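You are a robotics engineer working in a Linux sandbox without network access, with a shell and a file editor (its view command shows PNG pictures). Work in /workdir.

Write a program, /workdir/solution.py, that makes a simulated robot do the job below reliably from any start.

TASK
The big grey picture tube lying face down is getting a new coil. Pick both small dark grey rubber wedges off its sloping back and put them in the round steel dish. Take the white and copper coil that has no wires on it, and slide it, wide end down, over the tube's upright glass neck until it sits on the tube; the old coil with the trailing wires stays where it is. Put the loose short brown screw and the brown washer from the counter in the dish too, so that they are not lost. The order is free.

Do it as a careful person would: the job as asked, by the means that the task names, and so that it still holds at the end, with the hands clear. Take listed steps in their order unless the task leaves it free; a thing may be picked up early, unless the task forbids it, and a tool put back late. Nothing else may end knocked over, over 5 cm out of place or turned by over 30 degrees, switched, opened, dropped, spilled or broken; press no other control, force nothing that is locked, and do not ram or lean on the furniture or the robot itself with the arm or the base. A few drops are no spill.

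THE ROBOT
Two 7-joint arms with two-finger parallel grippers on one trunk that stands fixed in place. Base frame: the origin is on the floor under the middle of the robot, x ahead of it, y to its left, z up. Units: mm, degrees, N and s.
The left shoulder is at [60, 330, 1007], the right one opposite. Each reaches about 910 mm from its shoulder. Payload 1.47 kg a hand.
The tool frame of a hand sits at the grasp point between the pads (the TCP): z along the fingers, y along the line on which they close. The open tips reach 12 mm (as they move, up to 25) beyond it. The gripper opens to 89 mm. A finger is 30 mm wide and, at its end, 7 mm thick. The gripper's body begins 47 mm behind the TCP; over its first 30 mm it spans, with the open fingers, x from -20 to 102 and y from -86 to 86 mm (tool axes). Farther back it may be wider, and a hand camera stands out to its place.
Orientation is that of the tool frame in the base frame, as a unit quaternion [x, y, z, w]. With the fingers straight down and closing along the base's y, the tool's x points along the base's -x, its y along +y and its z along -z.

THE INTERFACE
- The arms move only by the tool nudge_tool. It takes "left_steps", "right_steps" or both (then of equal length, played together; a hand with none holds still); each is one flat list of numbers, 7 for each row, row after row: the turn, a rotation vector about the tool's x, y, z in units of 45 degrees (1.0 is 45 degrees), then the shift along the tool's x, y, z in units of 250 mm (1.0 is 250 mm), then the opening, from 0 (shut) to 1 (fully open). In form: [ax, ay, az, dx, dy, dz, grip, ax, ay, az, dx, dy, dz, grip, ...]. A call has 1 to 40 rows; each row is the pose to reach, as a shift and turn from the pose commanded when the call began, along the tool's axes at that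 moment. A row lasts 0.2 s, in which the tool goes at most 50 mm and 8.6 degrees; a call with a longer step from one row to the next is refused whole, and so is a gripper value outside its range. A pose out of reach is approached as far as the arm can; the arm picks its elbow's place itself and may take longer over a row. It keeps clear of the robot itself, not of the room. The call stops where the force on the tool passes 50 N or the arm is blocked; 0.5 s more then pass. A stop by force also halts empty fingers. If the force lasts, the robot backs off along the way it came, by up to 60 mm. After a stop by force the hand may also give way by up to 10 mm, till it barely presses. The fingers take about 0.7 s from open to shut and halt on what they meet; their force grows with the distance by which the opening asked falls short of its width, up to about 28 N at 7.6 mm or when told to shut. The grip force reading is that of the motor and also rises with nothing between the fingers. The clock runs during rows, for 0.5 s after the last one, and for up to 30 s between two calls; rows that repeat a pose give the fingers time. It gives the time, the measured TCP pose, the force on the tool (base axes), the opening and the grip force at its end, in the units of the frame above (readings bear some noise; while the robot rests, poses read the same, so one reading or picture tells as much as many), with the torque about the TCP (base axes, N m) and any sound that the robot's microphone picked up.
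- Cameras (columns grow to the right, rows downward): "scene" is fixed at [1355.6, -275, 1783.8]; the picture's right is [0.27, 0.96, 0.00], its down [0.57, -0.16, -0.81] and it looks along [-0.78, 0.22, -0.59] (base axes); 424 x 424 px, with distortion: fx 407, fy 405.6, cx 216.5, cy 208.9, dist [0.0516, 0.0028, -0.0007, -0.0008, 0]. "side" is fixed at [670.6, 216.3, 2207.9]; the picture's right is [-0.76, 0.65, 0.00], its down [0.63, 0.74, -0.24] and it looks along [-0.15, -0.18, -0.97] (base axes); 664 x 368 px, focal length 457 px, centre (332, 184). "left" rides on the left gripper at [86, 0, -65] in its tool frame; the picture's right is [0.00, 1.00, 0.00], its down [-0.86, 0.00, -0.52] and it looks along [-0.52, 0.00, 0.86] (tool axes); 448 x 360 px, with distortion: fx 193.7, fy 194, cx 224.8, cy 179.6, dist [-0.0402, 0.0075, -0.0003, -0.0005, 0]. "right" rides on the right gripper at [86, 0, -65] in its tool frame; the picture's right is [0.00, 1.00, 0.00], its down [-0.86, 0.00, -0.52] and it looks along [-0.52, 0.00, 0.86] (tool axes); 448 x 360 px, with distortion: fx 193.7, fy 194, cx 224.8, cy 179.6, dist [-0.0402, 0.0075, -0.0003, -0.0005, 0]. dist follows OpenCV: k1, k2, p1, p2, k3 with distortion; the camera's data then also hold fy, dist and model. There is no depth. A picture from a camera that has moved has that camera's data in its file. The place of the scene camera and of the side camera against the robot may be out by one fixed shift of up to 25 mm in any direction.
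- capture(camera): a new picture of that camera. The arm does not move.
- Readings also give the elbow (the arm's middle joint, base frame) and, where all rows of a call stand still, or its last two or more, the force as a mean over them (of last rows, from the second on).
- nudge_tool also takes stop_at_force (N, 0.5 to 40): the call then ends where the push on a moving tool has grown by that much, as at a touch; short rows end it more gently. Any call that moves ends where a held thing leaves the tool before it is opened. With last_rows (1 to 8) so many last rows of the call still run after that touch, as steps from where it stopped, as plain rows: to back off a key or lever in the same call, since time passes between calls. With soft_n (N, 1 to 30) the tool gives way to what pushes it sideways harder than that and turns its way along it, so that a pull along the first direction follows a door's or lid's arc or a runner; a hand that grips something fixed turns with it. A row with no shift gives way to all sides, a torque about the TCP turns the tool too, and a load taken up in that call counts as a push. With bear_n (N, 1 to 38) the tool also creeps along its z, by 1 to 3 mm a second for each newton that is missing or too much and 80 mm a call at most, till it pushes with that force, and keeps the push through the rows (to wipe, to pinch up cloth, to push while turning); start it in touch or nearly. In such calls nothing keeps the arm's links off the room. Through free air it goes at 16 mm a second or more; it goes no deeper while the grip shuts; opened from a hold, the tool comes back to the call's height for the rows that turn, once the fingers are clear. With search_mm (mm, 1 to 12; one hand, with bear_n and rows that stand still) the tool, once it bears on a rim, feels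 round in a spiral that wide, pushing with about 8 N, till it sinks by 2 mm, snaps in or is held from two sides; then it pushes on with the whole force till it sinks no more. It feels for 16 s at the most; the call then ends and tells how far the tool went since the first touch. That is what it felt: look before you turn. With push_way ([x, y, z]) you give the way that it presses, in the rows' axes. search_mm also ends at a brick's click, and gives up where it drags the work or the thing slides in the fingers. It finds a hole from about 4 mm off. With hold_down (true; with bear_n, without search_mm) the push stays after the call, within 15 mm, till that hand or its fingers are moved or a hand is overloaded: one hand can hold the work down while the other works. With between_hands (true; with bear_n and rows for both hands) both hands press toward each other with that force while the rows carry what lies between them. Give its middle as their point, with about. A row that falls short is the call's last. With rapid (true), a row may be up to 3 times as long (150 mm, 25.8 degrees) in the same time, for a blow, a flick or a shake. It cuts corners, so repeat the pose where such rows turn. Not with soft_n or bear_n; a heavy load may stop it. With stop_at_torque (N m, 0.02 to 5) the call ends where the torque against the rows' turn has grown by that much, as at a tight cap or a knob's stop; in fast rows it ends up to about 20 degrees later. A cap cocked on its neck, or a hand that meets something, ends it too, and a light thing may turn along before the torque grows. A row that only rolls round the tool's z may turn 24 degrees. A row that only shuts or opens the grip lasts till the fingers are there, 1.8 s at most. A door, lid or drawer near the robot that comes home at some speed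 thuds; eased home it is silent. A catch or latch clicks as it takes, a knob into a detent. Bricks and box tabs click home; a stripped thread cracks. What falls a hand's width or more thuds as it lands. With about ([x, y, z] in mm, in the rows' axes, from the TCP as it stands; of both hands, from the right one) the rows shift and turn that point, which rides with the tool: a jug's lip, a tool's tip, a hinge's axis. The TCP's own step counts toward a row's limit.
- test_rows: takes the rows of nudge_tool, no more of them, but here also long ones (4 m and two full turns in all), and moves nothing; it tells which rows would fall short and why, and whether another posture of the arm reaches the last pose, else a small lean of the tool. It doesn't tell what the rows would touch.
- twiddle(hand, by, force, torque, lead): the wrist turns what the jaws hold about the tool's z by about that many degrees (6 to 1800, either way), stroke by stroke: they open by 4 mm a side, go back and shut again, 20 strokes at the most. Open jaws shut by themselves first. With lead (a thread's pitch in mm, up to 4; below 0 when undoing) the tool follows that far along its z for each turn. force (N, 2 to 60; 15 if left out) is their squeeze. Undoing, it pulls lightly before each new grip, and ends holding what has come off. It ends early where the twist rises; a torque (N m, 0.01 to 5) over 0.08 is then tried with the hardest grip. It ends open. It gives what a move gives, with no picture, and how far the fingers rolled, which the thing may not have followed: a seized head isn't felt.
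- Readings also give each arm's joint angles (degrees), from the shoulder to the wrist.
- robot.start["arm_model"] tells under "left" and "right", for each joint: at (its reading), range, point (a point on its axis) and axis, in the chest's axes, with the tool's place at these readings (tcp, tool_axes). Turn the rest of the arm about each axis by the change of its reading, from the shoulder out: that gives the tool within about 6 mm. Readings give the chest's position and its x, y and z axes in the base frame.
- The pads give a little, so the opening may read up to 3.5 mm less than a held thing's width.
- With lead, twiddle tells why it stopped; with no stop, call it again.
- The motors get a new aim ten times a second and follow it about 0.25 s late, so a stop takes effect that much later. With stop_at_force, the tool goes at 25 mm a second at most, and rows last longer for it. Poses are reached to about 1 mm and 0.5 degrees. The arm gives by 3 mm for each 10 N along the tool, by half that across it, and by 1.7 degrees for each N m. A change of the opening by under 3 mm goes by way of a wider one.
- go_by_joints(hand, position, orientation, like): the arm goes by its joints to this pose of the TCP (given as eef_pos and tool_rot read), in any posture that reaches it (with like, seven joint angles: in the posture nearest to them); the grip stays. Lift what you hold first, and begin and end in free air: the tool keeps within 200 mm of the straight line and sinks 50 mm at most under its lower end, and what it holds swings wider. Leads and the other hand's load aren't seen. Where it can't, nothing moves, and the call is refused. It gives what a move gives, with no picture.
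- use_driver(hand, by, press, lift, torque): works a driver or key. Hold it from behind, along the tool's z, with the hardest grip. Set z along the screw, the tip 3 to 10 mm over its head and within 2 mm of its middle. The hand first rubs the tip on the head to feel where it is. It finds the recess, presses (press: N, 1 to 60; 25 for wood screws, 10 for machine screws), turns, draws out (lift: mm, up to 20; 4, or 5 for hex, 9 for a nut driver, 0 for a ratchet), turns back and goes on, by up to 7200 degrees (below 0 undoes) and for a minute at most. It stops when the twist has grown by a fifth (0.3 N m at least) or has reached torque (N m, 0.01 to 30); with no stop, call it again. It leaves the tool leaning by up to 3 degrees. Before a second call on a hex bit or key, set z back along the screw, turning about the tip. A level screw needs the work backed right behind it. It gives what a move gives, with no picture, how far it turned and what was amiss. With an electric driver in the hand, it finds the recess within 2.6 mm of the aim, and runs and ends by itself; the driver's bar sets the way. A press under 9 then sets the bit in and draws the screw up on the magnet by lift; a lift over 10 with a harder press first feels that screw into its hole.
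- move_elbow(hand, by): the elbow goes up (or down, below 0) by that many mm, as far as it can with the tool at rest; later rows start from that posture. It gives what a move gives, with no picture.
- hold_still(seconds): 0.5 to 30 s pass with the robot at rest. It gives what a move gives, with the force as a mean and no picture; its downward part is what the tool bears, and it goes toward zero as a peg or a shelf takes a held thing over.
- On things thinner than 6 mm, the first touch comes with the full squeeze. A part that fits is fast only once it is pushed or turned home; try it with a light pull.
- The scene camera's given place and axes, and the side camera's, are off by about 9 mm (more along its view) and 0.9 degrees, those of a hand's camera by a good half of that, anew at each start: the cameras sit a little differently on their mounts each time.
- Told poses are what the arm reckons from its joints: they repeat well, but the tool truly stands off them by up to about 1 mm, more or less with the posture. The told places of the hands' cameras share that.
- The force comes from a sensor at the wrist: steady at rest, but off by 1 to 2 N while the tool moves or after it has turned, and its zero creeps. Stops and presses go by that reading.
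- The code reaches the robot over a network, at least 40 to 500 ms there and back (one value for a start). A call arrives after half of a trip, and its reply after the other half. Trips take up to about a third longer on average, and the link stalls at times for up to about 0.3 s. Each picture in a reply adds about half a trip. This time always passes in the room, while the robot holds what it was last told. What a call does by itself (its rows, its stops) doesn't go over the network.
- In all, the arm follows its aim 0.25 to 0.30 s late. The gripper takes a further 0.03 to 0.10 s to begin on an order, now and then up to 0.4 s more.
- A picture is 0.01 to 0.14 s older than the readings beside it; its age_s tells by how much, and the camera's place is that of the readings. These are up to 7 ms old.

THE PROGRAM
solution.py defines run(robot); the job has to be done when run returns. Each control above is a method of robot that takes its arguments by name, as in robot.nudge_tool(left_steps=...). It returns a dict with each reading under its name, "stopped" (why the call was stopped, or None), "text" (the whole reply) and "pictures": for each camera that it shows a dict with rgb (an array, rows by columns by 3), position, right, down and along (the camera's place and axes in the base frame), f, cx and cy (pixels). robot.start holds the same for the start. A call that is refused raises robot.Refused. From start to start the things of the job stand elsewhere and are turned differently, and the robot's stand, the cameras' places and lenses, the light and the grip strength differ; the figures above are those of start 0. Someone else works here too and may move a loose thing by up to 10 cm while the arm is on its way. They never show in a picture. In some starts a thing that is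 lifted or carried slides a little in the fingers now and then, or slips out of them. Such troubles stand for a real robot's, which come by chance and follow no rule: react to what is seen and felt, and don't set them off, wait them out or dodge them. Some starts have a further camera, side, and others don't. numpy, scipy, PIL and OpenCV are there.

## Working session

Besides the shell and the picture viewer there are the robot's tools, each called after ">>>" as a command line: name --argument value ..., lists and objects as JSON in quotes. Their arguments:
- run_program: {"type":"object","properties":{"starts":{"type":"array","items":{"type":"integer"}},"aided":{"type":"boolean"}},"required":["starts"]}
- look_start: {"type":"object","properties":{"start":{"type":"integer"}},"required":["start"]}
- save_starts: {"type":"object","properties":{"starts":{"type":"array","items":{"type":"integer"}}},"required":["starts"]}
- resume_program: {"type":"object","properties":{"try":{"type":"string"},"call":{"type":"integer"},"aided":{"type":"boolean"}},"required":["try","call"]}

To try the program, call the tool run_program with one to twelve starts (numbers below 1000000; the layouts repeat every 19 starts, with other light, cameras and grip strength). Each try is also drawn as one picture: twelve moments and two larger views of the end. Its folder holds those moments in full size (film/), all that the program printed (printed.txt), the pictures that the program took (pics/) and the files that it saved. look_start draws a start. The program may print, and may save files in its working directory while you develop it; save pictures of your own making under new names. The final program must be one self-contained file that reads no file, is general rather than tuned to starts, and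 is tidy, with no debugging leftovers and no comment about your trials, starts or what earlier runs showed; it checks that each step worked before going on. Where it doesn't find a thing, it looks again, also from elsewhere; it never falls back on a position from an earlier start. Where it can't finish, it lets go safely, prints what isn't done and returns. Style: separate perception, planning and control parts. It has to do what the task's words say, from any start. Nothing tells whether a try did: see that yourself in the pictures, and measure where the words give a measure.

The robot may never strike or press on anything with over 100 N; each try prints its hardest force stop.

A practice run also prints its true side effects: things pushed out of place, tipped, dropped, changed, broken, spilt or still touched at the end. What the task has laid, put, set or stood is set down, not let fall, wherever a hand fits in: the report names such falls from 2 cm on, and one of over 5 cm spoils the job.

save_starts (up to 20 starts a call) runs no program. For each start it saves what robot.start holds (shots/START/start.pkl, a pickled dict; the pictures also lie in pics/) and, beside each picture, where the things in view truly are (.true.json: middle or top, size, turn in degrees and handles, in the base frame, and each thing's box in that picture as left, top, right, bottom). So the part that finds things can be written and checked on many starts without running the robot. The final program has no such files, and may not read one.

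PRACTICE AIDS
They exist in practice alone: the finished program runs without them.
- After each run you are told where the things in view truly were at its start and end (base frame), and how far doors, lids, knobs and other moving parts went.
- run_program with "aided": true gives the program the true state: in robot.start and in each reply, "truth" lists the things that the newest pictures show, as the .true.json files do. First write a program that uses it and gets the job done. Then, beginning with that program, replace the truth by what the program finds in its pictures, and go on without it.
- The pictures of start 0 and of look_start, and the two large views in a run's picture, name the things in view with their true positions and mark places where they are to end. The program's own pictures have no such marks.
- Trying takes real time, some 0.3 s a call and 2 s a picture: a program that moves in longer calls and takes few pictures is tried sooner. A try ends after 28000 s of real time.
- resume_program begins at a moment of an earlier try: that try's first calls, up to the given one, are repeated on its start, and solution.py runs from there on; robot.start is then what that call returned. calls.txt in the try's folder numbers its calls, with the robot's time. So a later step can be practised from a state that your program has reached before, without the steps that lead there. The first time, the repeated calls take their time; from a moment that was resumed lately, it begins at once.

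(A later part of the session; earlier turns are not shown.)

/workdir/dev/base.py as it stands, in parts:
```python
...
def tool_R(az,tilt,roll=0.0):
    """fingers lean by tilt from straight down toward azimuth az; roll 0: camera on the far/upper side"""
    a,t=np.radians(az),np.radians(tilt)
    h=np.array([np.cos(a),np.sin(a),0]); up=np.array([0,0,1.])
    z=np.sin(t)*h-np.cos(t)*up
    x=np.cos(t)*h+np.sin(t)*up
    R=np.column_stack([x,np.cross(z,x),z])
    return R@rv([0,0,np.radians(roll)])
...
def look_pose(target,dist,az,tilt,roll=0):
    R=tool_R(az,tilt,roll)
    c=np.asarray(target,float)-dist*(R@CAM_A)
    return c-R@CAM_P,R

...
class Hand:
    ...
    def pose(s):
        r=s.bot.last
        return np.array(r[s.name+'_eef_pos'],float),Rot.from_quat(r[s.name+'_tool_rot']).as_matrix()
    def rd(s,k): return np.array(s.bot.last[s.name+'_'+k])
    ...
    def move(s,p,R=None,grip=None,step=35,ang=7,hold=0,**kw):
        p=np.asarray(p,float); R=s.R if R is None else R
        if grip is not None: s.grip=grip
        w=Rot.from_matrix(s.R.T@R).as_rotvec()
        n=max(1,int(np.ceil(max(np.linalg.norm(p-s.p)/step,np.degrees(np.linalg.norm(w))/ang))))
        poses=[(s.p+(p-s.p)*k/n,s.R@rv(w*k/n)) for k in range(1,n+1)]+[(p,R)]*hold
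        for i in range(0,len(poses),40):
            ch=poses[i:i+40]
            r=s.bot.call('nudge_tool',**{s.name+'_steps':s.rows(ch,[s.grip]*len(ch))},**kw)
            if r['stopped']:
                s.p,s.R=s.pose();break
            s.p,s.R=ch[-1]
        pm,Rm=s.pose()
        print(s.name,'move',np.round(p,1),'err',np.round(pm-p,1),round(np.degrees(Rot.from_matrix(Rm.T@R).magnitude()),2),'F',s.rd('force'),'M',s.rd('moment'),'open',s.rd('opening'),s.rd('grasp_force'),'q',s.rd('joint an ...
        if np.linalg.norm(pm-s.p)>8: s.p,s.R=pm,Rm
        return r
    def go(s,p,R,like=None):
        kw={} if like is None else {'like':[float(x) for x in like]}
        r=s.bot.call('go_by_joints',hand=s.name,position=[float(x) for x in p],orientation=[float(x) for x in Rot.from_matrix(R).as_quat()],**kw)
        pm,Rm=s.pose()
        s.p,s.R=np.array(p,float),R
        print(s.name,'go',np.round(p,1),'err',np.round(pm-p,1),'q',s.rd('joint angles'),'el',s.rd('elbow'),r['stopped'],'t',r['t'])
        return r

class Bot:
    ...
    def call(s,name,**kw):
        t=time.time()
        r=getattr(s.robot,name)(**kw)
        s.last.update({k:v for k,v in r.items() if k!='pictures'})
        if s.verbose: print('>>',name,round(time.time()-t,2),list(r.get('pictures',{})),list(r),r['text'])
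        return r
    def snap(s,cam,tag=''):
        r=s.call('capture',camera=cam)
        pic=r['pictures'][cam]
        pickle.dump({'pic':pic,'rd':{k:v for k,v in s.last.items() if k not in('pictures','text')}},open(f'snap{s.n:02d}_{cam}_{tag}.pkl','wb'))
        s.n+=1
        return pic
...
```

View /workdir/pics/a.png

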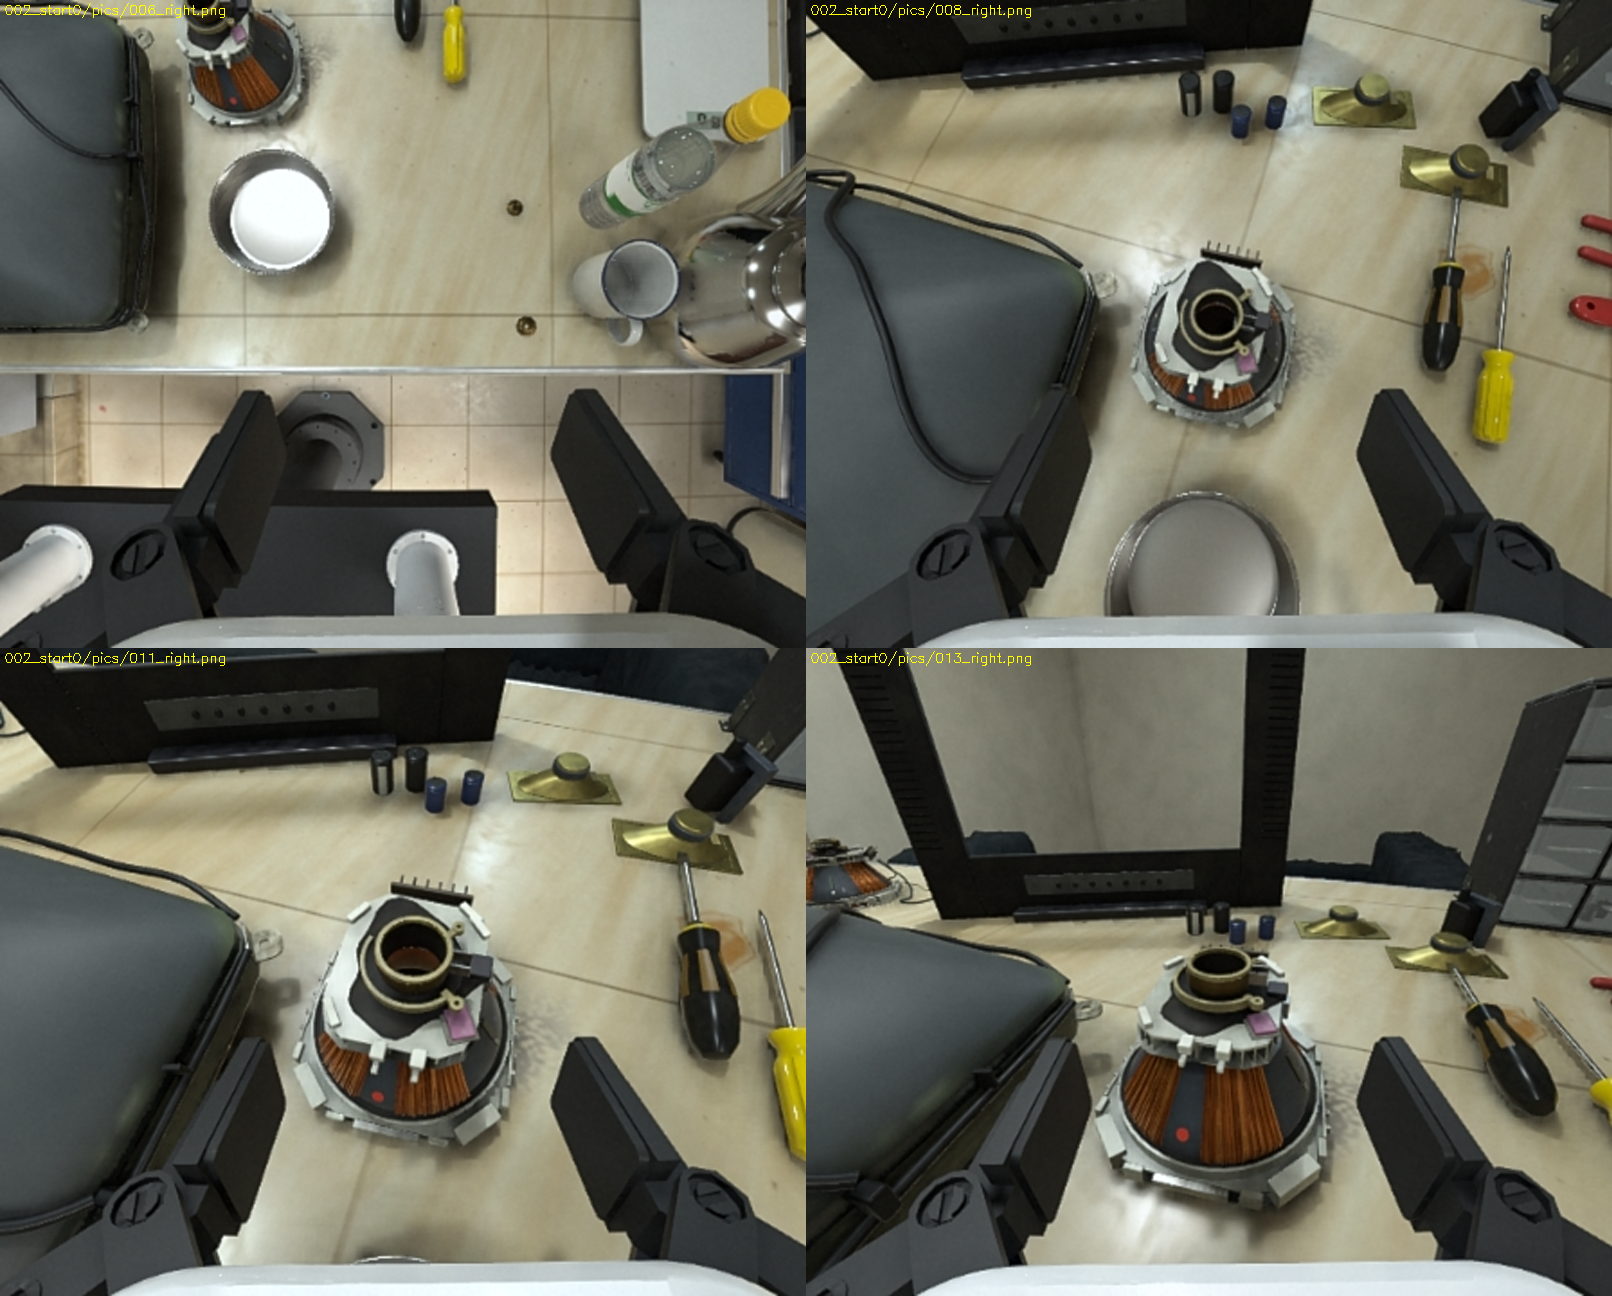

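```bash
cd /workdir; sed -i "s/print(s.name,'move',np.round(p,1),.*/s.log(p,R,r)/" dev/base.py; python3 - <<'E'
s=open('/workdir/dev/base.py').read()
s=s.replace("    def go(s,p,R,like=None):","""    def log(s,p,R,r):
        pm,Rm=s.pose()
        print(s.name[0],np.round(pm,1),'e',np.round(np.linalg.norm(pm-p),1),round(np.degrees(Rot.from_matrix(Rm.T@R).magnitude()),1),'F',s.rd('force'),'M',s.rd('moment'),'o',s.rd('opening'),s.rd('grasp_force'),'q',np.round(s.rd('joint angles')).astype(int),(r['stopped'] or '')[:70])
    def go(s,p,R,like=None):""")
s=s.replace("        if np.linalg.norm(pm-s.p)>8","        if np.linalg.norm(pm-s.p)>8")
open('/workdir/dev/base.py','w').write(s)
E
cat > dev/e2.py <<'E'
def run(robot):
    b=Bot(robot)
    R=b.Rt;L=b.L
    L.move([380,330,1290],tool_R(0,20,90))
    L.move([400,330,1330],tool_R(0,45,0))
    b.snap('left','survey')
    L.move(*look_pose([660,250,1180],200,-8,90))
    b.snap('left','neck')
    L.move(*look_pose([660,250,1200],160,-8,115))
    b.snap('left','neck')
    L.move([540,270,1330],tool_R(-8,60,0))
    L.move(*look_pose([660,250,1232],170,-8,60))
    b.snap('left','necktop')
    L.move([480,290,1250],tool_R(-8,45,0))
    L.move(*look_pose([573,277,1050],160,-8,55))
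    b.snap('left','wedge')
    L.move([480,200,1200],tool_R(-8,45,0))
    L.move(*look_pose([626,166,1052],160,-15,45))
    b.snap('left','wedge')
    L.move([480,150,1250],tool_R(-20,45,0))
    R.move([400,-330,1250],tool_R(0,20,90))
    R.move([500,-330,1200],tool_R(0,20,0))
    R.move(*look_pose([636,-439,905],160,10,20),grip=0.5)
    b.snap('right','screw')
    R.move(*look_pose([483,-455,901],160,10,20))
    b.snap('right','washer')
    R.move([600,-300,1150],tool_R(17,60,0))
    c=np.array([817,-90,0.])
    for w in [46,56,66,76,88]:
        print('--- w',w)
        R.move(c+[0,0,1045],grip=w/89,hold=3)
        R.move(c+[0,0,985],stop_at_force=3,step=3)
        R.move(R.p+[0,0,2.0],hold=1)
        R.move(R.p,grip=0,hold=1)
        b.snap('right','grip%d'%w)
        R.move(R.p,grip=min(1,(w+4)/89),hold=1)
        R.move(c+[0,0,1045])
    b.snap('left','x')
E
cat dev/base.py dev/e2.py > solution.py
```

```text
(no output)
```

>>> run_program --starts '[0]' --aided true

```text
start 0: the program ran to its end; ended at 93 s after 60 calls; force stops 0; side effects: none; picture: runs/003_start0/film.png
truly, at the start (base frame, mm): rubber wedge middle [573.0, 277.0, 1050.0], turned 163.0 degrees; steel parts dish middle [619.0, -139.0, 921.0], turned -92.0 degrees; rubber wedge middle [626.0, 166.0, 1052.0], turned -112.0 degrees; spare yoke middle [817.0, -90.0, 955.0], turned -86.0 degrees; picture tube middle [687.0, 246.0, 1066.0], turned -90.0 degrees; tube screw middle [636.0, -439.0, 911.0], turned -169.0 degrees; tube washer middle [483.0, -455.0, 901.0], turned -43.0 degrees; degaussing lead middle [725.0, 283.0, 1006.0]; lid middle [640.0, -555.0, 1110.0], turned -90.0 degrees; enamel mug middle [520.0, -555.0, 940.0], turned -180.0 degrees
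truly, at the end (base frame, mm): rubber wedge middle [573.0, 277.0, 1050.0], turned 163.0 degrees; steel parts dish middle [619.0, -139.0, 921.0], turned -92.0 degrees; rubber wedge middle [626.0, 166.0, 1052.0], turned -112.0 degrees; spare yoke middle [817.0, -89.0, 955.0], turned -86.0 degrees; picture tube middle [687.0, 246.0, 1066.0], turned -90.0 degrees; tube screw middle [595.0, -389.0, 911.0], turned -119.0 degrees; tube washer middle [483.0, -455.0, 901.0], turned -43.0 degrees; flat screwdriver middle [958.0, -300.0, 913.0], turned 0.0 degrees; medium spare capacitor middle [1070.0, -45.0, 915.0], turned 50.0 degrees; cross-head screwdriver middle [903.0, -360.0, 913.0], turned 0.0 degrees; medium spare capacitor middle [1095.0, -80.0, 915.0], turned 120.0 degrees; large spare capacitor middle [1085.0, 20.0, 920.0], turned -90.0 degrees; large spare capacitor middle [1100.0, -15.0, 920.0], turned -20.0 degrees; oval loudspeaker middle [1086.0, -300.0, 916.0], turned -85.0 degrees; oval loudspeaker middle [1150.0, -180.0, 916.0], turned -75.0 degrees; degaussing lead middle [725.0, 283.0, 1006.0]
[ 816.5  -89.2 1044.7] e 1.0 0.0 F [-0.2 -0.2  0.5] M [0.02 0.04 0.03] o 60.1 0.0 q [ 35  37 -18  82  50   3 -39] 
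--- w 66
r [ 816.7  -89.5 1044.8] e 0.6 0.1 F [ 0.1 -0.1  0.3] M [0.01 0.04 0.03] o 65.9 0.0 q [ 35  37 -18  82  50   3 -39] 
r [ 816.9  -89.7 1009.4] e 24.4 0.1 F [0.1 0.4 0.8] M [ 0.    0.   -0.06] o 65.9 0.0 q [ 29  39  -9  83  52  -3 -44] stopped in row 15 (right hand): the force on the tool changed by as mu
r [ 816.9  -89.9 1011.3] e 0.2 0.0 F [-0.1  0.6  0. ] M [-0.04 -0.01 -0.08] o 65.9 0.2 q [ 30  39  -9  83  52  -2 -44] 
r [ 816.7  -89.9 1011.3] e 0.3 0.1 F [-0.3  0.3  0. ] M [0.09 0.09 0.08] o 54.4 28.2 q [ 30  39  -9  83  52  -2 -44] 
r [ 816.8  -89.9 1011.4] e 0.2 0.2 F [-0.1  0.4 -0.3] M [-0.03 -0.04 -0.06] o 69.8 0.0 q [ 30  39  -9  83  52  -2 -44] 
r [ 817.   -89.3 1044.9] e 0.7 0.2 F [-0.2  0.2  0. ] M [-0.01 -0.04 -0.04] o 69.8 0.1 q [ 34  37 -17  82  49   2 -38] 
--- w 76
r [ 817.2  -89.7 1045.1] e 0.4 0.1 F [-0.1  0.3 -0.2] M [-0.01 -0.03 -0.04] o 76.0 0.2 q [ 34  37 -17  82  49   2 -38] 
r [ 817.   -89.8 1007.9] e 22.9 0.2 F [ 0.  -0.4  0.5] M [ 0.03 -0.07  0.02] o 76.0 0.1 q [ 29  39  -8  83  51  -3 -44] stopped in row 15 (right hand): the force on the tool changed by as mu
r [ 817.   -89.6 1009.9] e 0.2 0.0 F [0.  0.2 0. ] M [-0.02 -0.01 -0.03] o 76.0 0.1 q [ 29  39  -8  83  51  -3 -44] 
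r [ 816.7  -89.8 1010.3] e 0.5 0.3 F [-0.3 -0.3  2.6] M [-0.1  -0.07 -0.17] o 54.4 28.0 q [ 29  39  -8  83  51  -3 -44] 
r [ 817.3  -89.7 1009.5] e 0.5 0.1 F [-0.1  0.3  0.1] M [-0.02  0.   -0.05] o 79.9 0.0 q [ 29  39  -8  83  51  -3 -44] 
r [ 816.9  -89.6 1044.5] e 0.6 0.2 F [ 0.3 -0.6 -0.3] M [ 0.05 -0.01  0.08] o 79.9 0.1 q [ 34  37 -16  83  48   2 -37] 
--- w 88
r [ 816.9  -90.  1044.6] e 0.4 0.1 F [0.2 0.2 0.1] M [-0.02  0.02 -0.01] o 87.8 0.0 q [ 34  37 -16  83  48   2 -38] 
r [ 816.7  -90.2 1005.6] e 20.6 0.2 F [-0.3  0.1  0.6] M [ 0.04 -0.01  0.01] o 87.8 0.5 q [ 28  39  -6  84  50  -4 -44] stopped in row 16 (right hand): the force on the tool changed by as mu
r [ 816.8  -90.1 1007.6] e 0.1 0.2 F [-0.4 -0.1 -0.2] M [ 0.01 -0.06 -0.01] o 87.8 0.0 q [ 28  39  -7  84  50  -3 -43] 
r [ 816.9  -90.4 1010.4] e 2.8 0.3 F [-1.  -0.8  2.7] M [0.38 0.13 0.2 ] o 54.4 28.0 q [ 28  39  -7  84  50  -3 -43] 
r [ 816.9  -90.4 1010.5] e 2.9 0.3 F [-0.6  0.1 -0.1] M [ 0.   -0.06 -0.03] o 88.9 0.1 q [ 28  39  -7  84  50  -3 -43] 
r [ 817.   -90.3 1044.8] e 0.4 0.3 F [ 0.   0.  -0.8] M [ 0.03 -0.1  -0.01] o 88.9 0.0 q [ 33  37 -15  83  47   2 -37]
```

```bash
cd /workdir; cut -c1-130 runs/003_start0/printed.txt | head -34; cat > dev/show.py <<'E'
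import sys,cv2,numpy as np,pickle,glob,os
# show.py out scale ncols [crop=x0,y0,x1,y1] pkl...
out=sys.argv[1]; sc=float(sys.argv[2]); nc=int(sys.argv[3]); fs=sys.argv[4:]; crop=None
if fs[0].startswith('crop='): crop=[int(x) for x in fs[0][5:].split(',')]; fs=fs[1:]
ims=[]
for f in fs:
    im=pickle.load(open(f,'rb'))['pic']['rgb'][...,::-1] if f.endswith('pkl') else cv2.imread(f)
    if crop: im=im[crop[1]:crop[3],crop[0]:crop[2]]
    im=cv2.resize(np.ascontiguousarray(im),None,fx=sc,fy=sc,interpolation=cv2.INTER_CUBIC if sc>=1 else cv2.INTER_AREA)
    cv2.putText(im,os.path.basename(f)[:-4],(4,14),0,0.45,(0,255,255),1); ims.append(im)
H=max(i.shape[0] for i in ims);W=max(i.shape[1] for i in ims)
nr=(len(ims)+nc-1)//nc
M=np.zeros((nr*H,nc*W,3),np.uint8)
for k,i in enumerate(ims): M[k//nc*H:k//nc*H+i.shape[0],k%nc*W:k%nc*W+i.shape[1]]=i
cv2.imwrite(out,M)
E
python3 dev/show.py pics/a.png 1.3 3 runs/003_start0/snap0[0-8]*.pkl
```

```text
l [ 379.8  329.6 1289.8] e 0.5 0.2 F [ 0.2 -0.2 -1. ] M [ 0.04 -0.04  0.01] o 88.9 0.2 q [ 65 -42 -26  96 -32 105 -60] 
l [ 400.5  329.9 1330.3] e 0.6 0.3 F [-0.4 -0.8 -1.7] M [ 0.11 -0.25  0.08] o 88.9 0.1 q [ 36 -49 -13 112 -28  74  22] 
l [ 554.6  264.6 1197.8] e 0.6 0.1 F [ 0.2 -0.8 -2.1] M [-0.02 -0.34  0.1 ] o 88.9 0.1 q [-42 -26  36 152 -24 -47  32] 
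l [ 596.7  258.8 1166.8] e 0.3 0.4 F [ 0.1 -0.7 -2.6] M [-0.07 -0.38  0.05] o 88.9 0.1 q [-42  27  56 139  -6 -89 -22] 
l [ 539.9  269.7 1329.3] e 0.8 0.1 F [ 0.  -0.6 -1.9] M [ 0.01 -0.25  0.05] o 88.9 0.1 q [ 40 -34 -23 115 -29  38  19] 
l [ 592.   259.7 1274.5] e 0.7 0.2 F [-0.5 -0.4 -1.7] M [ 0.03 -0.3   0.06] o 88.9 0.0 q [ 40 -26 -27 118 -29  26  20] 
l [ 480.1  289.9 1250.2] e 0.2 0.3 F [-0.2 -0.7 -1.7] M [ 0.07 -0.21  0.07] o 88.9 0.0 q [ 39 -43 -21 123 -26  54  17] 
l [ 512.7  285.8 1088.1] e 0.6 0.4 F [-0.1 -0.1 -1.8] M [ 0.   -0.25  0.  ] o 88.9 0.0 q [ 25 -37 -25 153 -44   8  30] 
l [ 480.   199.5 1199.7] e 0.6 0.2 F [ 0.1 -1.  -1.5] M [ 0.1  -0.17  0.09] o 88.9 0.1 q [ 39 -38 -13 130 -28  46  30] 
l [ 575.1  179.4 1099.7] e 1.1 0.1 F [-0.3 -0.9 -1.7] M [ 0.07 -0.23  0.09] o 88.9 0.1 q [ 44 -18 -27 132 -24  21  19] 
l [ 479.8  150.1 1249.8] e 0.3 0.3 F [-0.4 -0.7 -2. ] M [ 0.03 -0.26  0.08] o 88.9 0.0 q [ 47 -34 -16 119 -21  50  18] 
r [ 399.5 -328.8 1250.2] e 1.3 0.4 F [-0.5  0.  -0.4] M [ 0.   -0.08 -0.02] o 88.9 0.0 q [-24 -35  13 106  11  89  79] 
r [ 499.7 -330.  1199.7] e 0.4 0.4 F [-0.3  0.   0.1] M [-0.01 -0.04  0.  ] o 88.9 0.0 q [ -5 -20   4 105   2  75  -1] 
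r [ 608.5 -444.1  970.8] e 0.8 0.3 F [-0.7 -0.1 -0.3] M [ 0.01 -0.12  0.01] o 43.9 0.0 q [ -8   5  -6 116  13  41 -33] 
r [ 455.  -459.8  967.4] e 0.6 0.2 F [-0.6  0.6 -0.1] M [-0.1  -0.1  -0.05] o 43.9 0.0 q [-12 -22 -10 144  10  41 -38] 
r [ 599.8 -299.8 1149.4] e 0.7 0.4 F [-1.2 -0.2 -1.2] M [ 0.07 -0.24  0.  ] o 43.9 0.1 q [ 18 -20 -12 133  43  10 -51] 
--- w 46
r [ 816.5  -89.2 1044.5] e 1.1 0.2 F [-0.8 -0.7 -0.7] M [ 0.08 -0.15  0.05] o 46.1 0.1 q [ 35  38 -18  82  51   3 -40] 
r [ 817.3  -89.9 1023.1] e 38.1 0.2 F [0.1 0.3 0.6] M [-0.03 -0.03 -0.02] o 46.1 0.1 q [ 32  39 -13  82  53   0 -44] stopped in ro
r [ 816.4  -89.8 1025.1] e 0.9 0.1 F [-0.2  0.1 -0.1] M [ 0.   -0.01 -0.01] o 46.1 0.0 q [ 32  38 -13  83  53   0 -43] 
r [ 816.4  -90.  1025.3] e 0.9 0.1 F [ 0.7  0.6 -0.4] M [ 0.   -0.09  0.1 ] o 35.6 27.5 q [ 32  38 -13  83  53   0 -43] 
r [ 816.4  -90.1 1025.4] e 1.0 0.0 F [-0.1  0.2 -0.4] M [-0.01 -0.05 -0.03] o 50.4 0.0 q [ 32  38 -13  83  53   0 -43] 
r [ 816.3  -90.  1045.3] e 0.8 0.0 F [ 0.1  0.1 -0.1] M [-0.01  0.   -0.01] o 50.4 0.1 q [ 35  37 -18  82  50   3 -40] 
--- w 56
r [ 816.3  -90.1 1045.4] e 0.8 0.0 F [-0.1  0.1 -0.4] M [ 0.   -0.07 -0.02] o 56.5 0.1 q [ 35  37 -18  82  50   3 -40] 
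r [ 816.3  -90.4 1010.4] e 25.4 0.2 F [-0.1  0.4  0.8] M [-0.01  0.   -0.05] o 56.5 0.2 q [ 29  39  -9  83  53  -3 -46] stopped in
r [ 816.3  -90.2 1012.2] e 0.3 0.1 F [-0.2  0.1  0. ] M [ 0.01 -0.01 -0.02] o 56.5 0.0 q [ 30  39  -9  83  53  -2 -45] 
r [ 816.7  -89.8 1012.5] e 0.7 0.1 F [-1.3 -1.5  1.8] M [ 0.06  0.01 -0.05] o 54.4 27.6 q [ 30  39 -10  83  53  -2 -45] 
r [ 816.7  -89.8 1012.5] e 0.7 0.1 F [-0.1  0.3  0.3] M [-0.03  0.03 -0.04] o 60.1 0.1 q [ 30  39 -10  83  53  -2 -45] 
r [ 816.5  -89.2 1044.7] e 1.0 0.0 F [-0.2 -0.2  0.5] M [0.02 0.04 0.03] o 60.1 0.0 q [ 35  37 -18  82  50   3 -39] 
--- w 66
r [ 816.7  -89.5 1044.8] e 0.6 0.1 F [ 0.1 -0.1  0.3] M [0.01 0.04 0.03] o 65.9 0.0 q [ 35  37 -18  82  50   3 -39] 
r [ 816.9  -89.7 1009.4] e 24.4 0.1 F [0.1 0.4 0.8] M [ 0.    0.   -0.06] o 65.9 0.0 q [ 29  39  -9  83  52  -3 -44] stopped in ro
r [ 816.9  -89.9 1011.3] e 0.2 0.0 F [-0.1  0.6  0. ] M [-0.04 -0.01 -0.08] o 65.9 0.2 q [ 30  39  -9  83  52  -2 -44] 
```

View /workdir/pics/a.png

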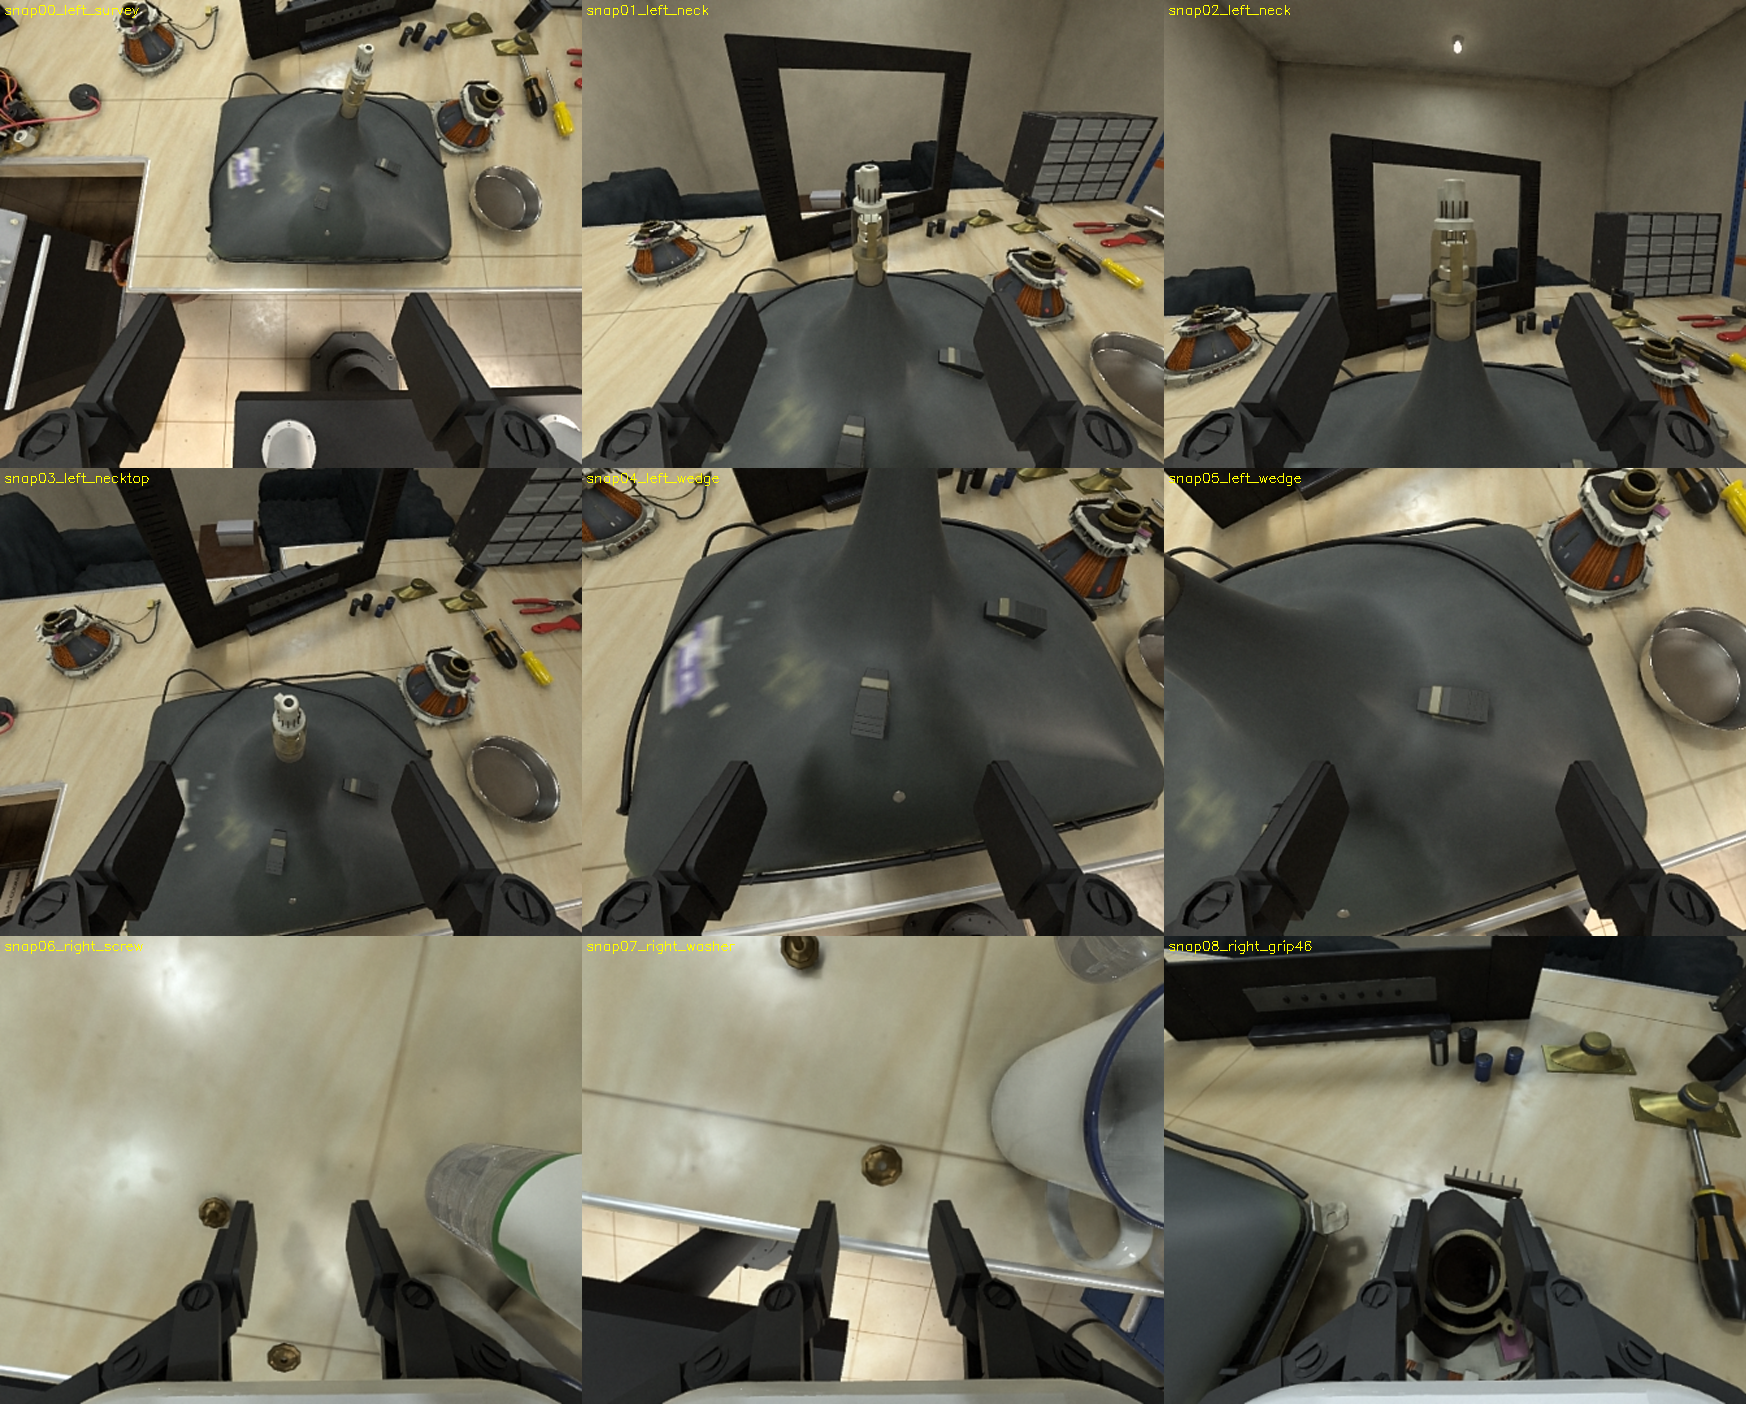

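```bash
cd /workdir; cat >> dev/base.py <<'E'
def ext(w):
    y=35.465-(89-w)/2
    return 12+np.sqrt(55.0**2-y*y)-42.04
def seen(b,cam,name,tag='',near=None):
    r=b.call('capture',camera=cam)
    pickle.dump({'pic':r['pictures'][cam],'rd':{k:v for k,v in b.last.items() if k not in('pictures','text')}},open(f'snap{b.n:02d}_{cam}_{tag}.pkl','wb')); b.n+=1
    T=[t for t in r['truth'] if t['name']==name]
    if near is not None: T.sort(key=lambda t:np.linalg.norm(np.array(t['centre'])-near))
    print('seen',name,T[0] if T else None)
    return T[0] if T else None
E
cat > dev/e3.py <<'E'
def run(robot):
    b=Bot(robot)
    R=b.Rt;L=b.L
    L.move([380,330,1290],tool_R(0,20,90))
    L.move([400,330,1330],tool_R(0,45,0))
    R.move([400,-330,1250],tool_R(0,20,90))
    R.move([500,-330,1200],tool_R(0,20,0))
    # hand geometry
    R.move([520,-130,1250],tool_R(0,60,0))
    L.move([430,130,1300],tool_R(-90,110,0))
    b.snap('left','hand')
    R.move(R.p,tool_R(0,60,90),grip=0.4)
    b.snap('left','hand')
    L.move([400,330,1330],tool_R(0,45,0))
    R.move([500,-330,1200],tool_R(0,20,0))
    dish=np.array(seen(b,'right','steel parts dish')['centre'])
    for name,off in [('tube washer',[25,-25]),('tube screw',[-25,-25])]:
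        c=np.array(seen(b,'right',name)['centre'])
        R.move([c[0],c[1],1000],tool_R(0,0,0),grip=48/89)
        c=np.array(seen(b,'right',name,name[5:])['centre'])
        R.move([c[0],c[1],940])
        c=np.array(seen(b,'right',name,name[5:])['centre'])
        R.move([c[0],c[1],915],stop_at_force=3,step=3)
        b.snap('right','touch')
        R.move(R.p+[0,0,2.0],hold=1)
        R.move(R.p,grip=0)
        b.snap('right','held')
        R.move(R.p+[0,0,80])
        seen(b,'right',name,'lifted')
        R.move([dish[0]+off[0],dish[1]+off[1],1000])
        R.move([dish[0]+off[0],dish[1]+off[1],940])
        R.move([dish[0]+off[0],dish[1]+off[1],915],stop_at_force=3,step=3)
        R.move(R.p,grip=(R.rd('opening')+10)/89)
        R.move(R.p+[0,0,100])
        seen(b,'right',name,'placed')
        R.move([500,-330,1200],tool_R(0,20,0))
    for H,near,az,off in [(R,[626,166,1052],68,[25,25]),(L,[573,277,1050],-17,[-25,25])]:
        c=np.array(near,float)
        Rg=tool_R(az,25,0)
        H.move(c-Rg[:,2]*150,Rg,grip=42/89)
        c=np.array(seen(b,H.name,'rubber wedge','w',c)['centre'])
        H.move(c-Rg[:,2]*45)
        b.snap(H.name,'w')
        H.move(c-Rg[:,2]*5,stop_at_force=3,step=3)
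        H.move(H.p-Rg[:,2]*2.5,hold=1)
        H.move(H.p,grip=0)
        b.snap(H.name,'wheld')
        H.move(H.p-Rg[:,2]*80)
        seen(b,H.name,'rubber wedge','wlift',c)
        Rp=tool_R(40 if H is R else -45,12,0)
        H.move([dish[0]+off[0],dish[1]+off[1],1120],Rp)
        H.move([dish[0]+off[0],dish[1]+off[1],950])
        H.move([dish[0]+off[0],dish[1]+off[1],915],stop_at_force=3,step=3)
        H.move(H.p,grip=(H.rd('opening')+10)/89)
        H.move(H.p+[0,0,150])
        seen(b,H.name,'rubber wedge','wplaced',dish)
        if H is R: R.move([450,-330,1200],tool_R(0,20,0))
    print('=== yoke')
    c=np.array([721,-106,0.])
    Rg=tool_R(-33,60,0); h=np.array([np.cos(np.radians(-33)),np.sin(np.radians(-33)),0])
    L.move(c+[0,0,1120]-h*40,Rg,grip=76/89)
    c=np.array(seen(b,'left','spare yoke','y')['centre'])*[1,1,0]
    L.move(c+[0,0,1045]-h*8)
    b.snap('left','y')
    L.move(c+[0,0,995]-h*8,stop_at_force=3,step=3)
    L.move(L.p+[0,0,2.5],hold=1)
    L.move(L.p,grip=0)
    b.snap('left','yheld')
    L.move(L.p+[0,0,30],step=10,hold=3)
    seen(b,'left','spare yoke','ylift')
    L.move(L.p+[0,0,170]-h*80,step=25,hold=3)
    seen(b,'right','spare yoke','ylift')
    Rg=tool_R(-8,60,0); h=np.array([np.cos(np.radians(-8)),np.sin(np.radians(-8)),0])
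    L.move([600,50,1365],Rg,step=25)
    L.move(np.array([660,250,1365])-h*8,Rg,step=25,hold=3)
    seen(b,'left','spare yoke','yover')
    b.snap('scene','yover')
    for z in [1330,1300,1280,1265,1250,1230,1210,1190,1170,1150,1130]:
        r=L.move([L.p[0],L.p[1],z],stop_at_force=4,step=3)
        L.move(L.p,hold=3)
        seen(b,'left','spare yoke','yz%d'%z)
        if r['stopped']: break
    b.snap('scene','yon')
E
cat dev/base.py dev/e3.py > solution.py
```

```text
(no output)
```

>>> run_program --starts '[15]' --aided true

```text
start 15: the program ran to its end; ended at 126 s after 124 calls; force stops 0; side effects: tube is still touched; wedge is still touched; wedge was dropped, not set down; rubber wedge was let fall 95 cm into its place; picture: runs/004_start15/film.png
truly, at the start (base frame, mm): rubber wedge middle [573.0, 277.0, 1050.0], turned 163.0 degrees; steel parts dish middle [510.0, -124.0, 921.0], turned -178.0 degrees; rubber wedge middle [626.0, 166.0, 1052.0], turned -112.0 degrees; spare yoke middle [721.0, -106.0, 955.0], turned -74.0 degrees; picture tube middle [687.0, 246.0, 1066.0], turned -90.0 degrees; tube screw middle [543.0, -339.0, 911.0], turned -136.0 degrees; tube washer middle [499.0, -479.0, 901.0], turned -178.0 degrees; lid middle [640.0, -555.0, 1110.0], turned -90.0 degrees; enamel mug middle [520.0, -555.0, 940.0], turned -180.0 degrees
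truly, at the end (base frame, mm): rubber wedge middle [-43.0, 105.0, 147.0], turned 30.0 degrees; steel parts dish middle [510.0, -124.0, 921.0], turned -178.0 degrees; rubber wedge middle [626.0, 166.0, 1052.0], turned -112.0 degrees; spare yoke middle [721.0, -106.0, 955.0], turned -74.0 degrees; picture tube middle [687.0, 246.0, 1066.0], turned -90.0 degrees; tube screw middle [543.0, -339.0, 911.0], turned -136.0 degrees; tube washer middle [499.0, -479.0, 901.0], turned -178.0 degrees; degaussing lead middle [725.0, 283.0, 1006.0]; cross-head screwdriver middle [903.0, -360.0, 913.0], turned 0.0 degrees; flat screwdriver middle [958.0, -300.0, 913.0], turned 0.0 degrees
, 110.0], 'yaw': -74.0, 'tilt': 0, 'foot_top_z': [900.0, 1009.0]}
l [ 600.5   50.9 1364.3] e 1.2 0.3 F [0.4 1.2 1.2] M [-0.06  0.22 -0.1 ] o 0.0 18.2 q [ 45  -3 -11  83 -32  46  36] 
l [ 652.2  252.3 1363.6] e 1.8 0.3 F [0.5 1.1 1.3] M [-0.06  0.23 -0.09] o 0.0 17.8 q [ 38  -8 -27  91  -7  37   4] 
seen spare yoke {'name': 'spare yoke', 'centre': [721.0, -106.0, 955.0], 'size': [146.0, 144.0, 110.0], 'yaw': -74.0, 'tilt': 0, 'foot_top_z': [900.0, 1009.0]}
l [ 652.3  251.8 1328.2] e 1.9 0.3 F [-0.2  0.1  0.1] M [0. 0. 0.] o 0.0 18.1 q [ 37 -11 -26  99  -9  31   6] 
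l [ 652.3  251.9 1328.4] e 1.8 0.3 F [0.  0.1 0.2] M [0.01 0.03 0.  ] o 0.0 18.0 q [ 37 -10 -26  99  -9  31   6] 
seen spare yoke {'name': 'spare yoke', 'centre': [721.0, -106.0, 955.0], 'size': [146.0, 144.0, 110.0], 'yaw': -74.0, 'tilt': 0, 'foot_top_z': [900.0, 1009.0]}
l [ 651.9  251.9 1298.4] e 1.8 0.3 F [ 0.1 -0.5 -0.1] M [0.02 0.   0.07] o 0.0 18.8 q [ 36 -12 -26 105 -11  26   7] 
l [ 651.9  251.8 1298.5] e 1.7 0.3 F [ 0.2 -0.3  0. ] M [0.02 0.02 0.04] o 0.0 18.2 q [ 36 -12 -26 105 -11  26   7] 
seen spare yoke {'name': 'spare yoke', 'centre': [721.0, -106.0, 955.0], 'size': [146.0, 144.0, 110.0], 'yaw': -74.0, 'tilt': 0, 'foot_top_z': [900.0, 1009.0]}
l [ 652.1  251.6 1278.4] e 1.7 0.3 F [-0.1  0.  -0.2] M [ 0.   -0.04 -0.01] o 0.0 18.2 q [ 35 -12 -25 108 -12  23   8] 
l [ 652.2  251.6 1278.5] e 1.6 0.3 F [ 0.   0.1 -0.5] M [-0.01 -0.06 -0.01] o 0.0 17.8 q [ 35 -12 -25 108 -12  23   8] 
seen spare yoke {'name': 'spare yoke', 'centre': [721.0, -106.0, 955.0], 'size': [146.0, 144.0, 110.0], 'yaw': -74.0, 'tilt': 0, 'foot_top_z': [900.0, 1009.0]}
l [ 652.3  251.3 1263.5] e 1.5 0.3 F [0.1 0.1 0.4] M [ 0.    0.06 -0.01] o 0.0 18.1 q [ 35 -12 -25 111 -12  20   8] 
l [ 652.3  251.3 1263.8] e 1.2 0.3 F [-0.1  0.1  0. ] M [ 0.   -0.01 -0.01] o 0.0 18.3 q [ 35 -12 -25 111 -12  20   8] 
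seen spare yoke {'name': 'spare yoke', 'centre': [721.0, -106.0, 955.0], 'size': [146.0, 144.0, 110.0], 'yaw': -74.0, 'tilt': 0, 'foot_top_z': [900.0, 1009.0]}
l [ 651.9  251.3 1257.2] e 7.2 0.3 F [0.3 0.1 0.5] M [-0.01 -0.03 -0.02] o 0.0 18.4 q [ 34 -12 -25 112 -12  19   8] stopped in row 5 (left hand): the force on the tool changed by as much
l [ 651.9  251.3 1257.2] e 0.0 0.0 F [0.5 0.1 0.3] M [ 0.    0.   -0.02] o 0.0 17.8 q [ 34 -12 -25 112 -12  19   8] 
seen spare yoke {'name': 'spare yoke', 'centre': [721.0, -106.0, 955.0], 'size': [146.0, 144.0, 110.0], 'yaw': -74.0, 'tilt': 0, 'foot_top_z': [900.0, 1009.0]}
```

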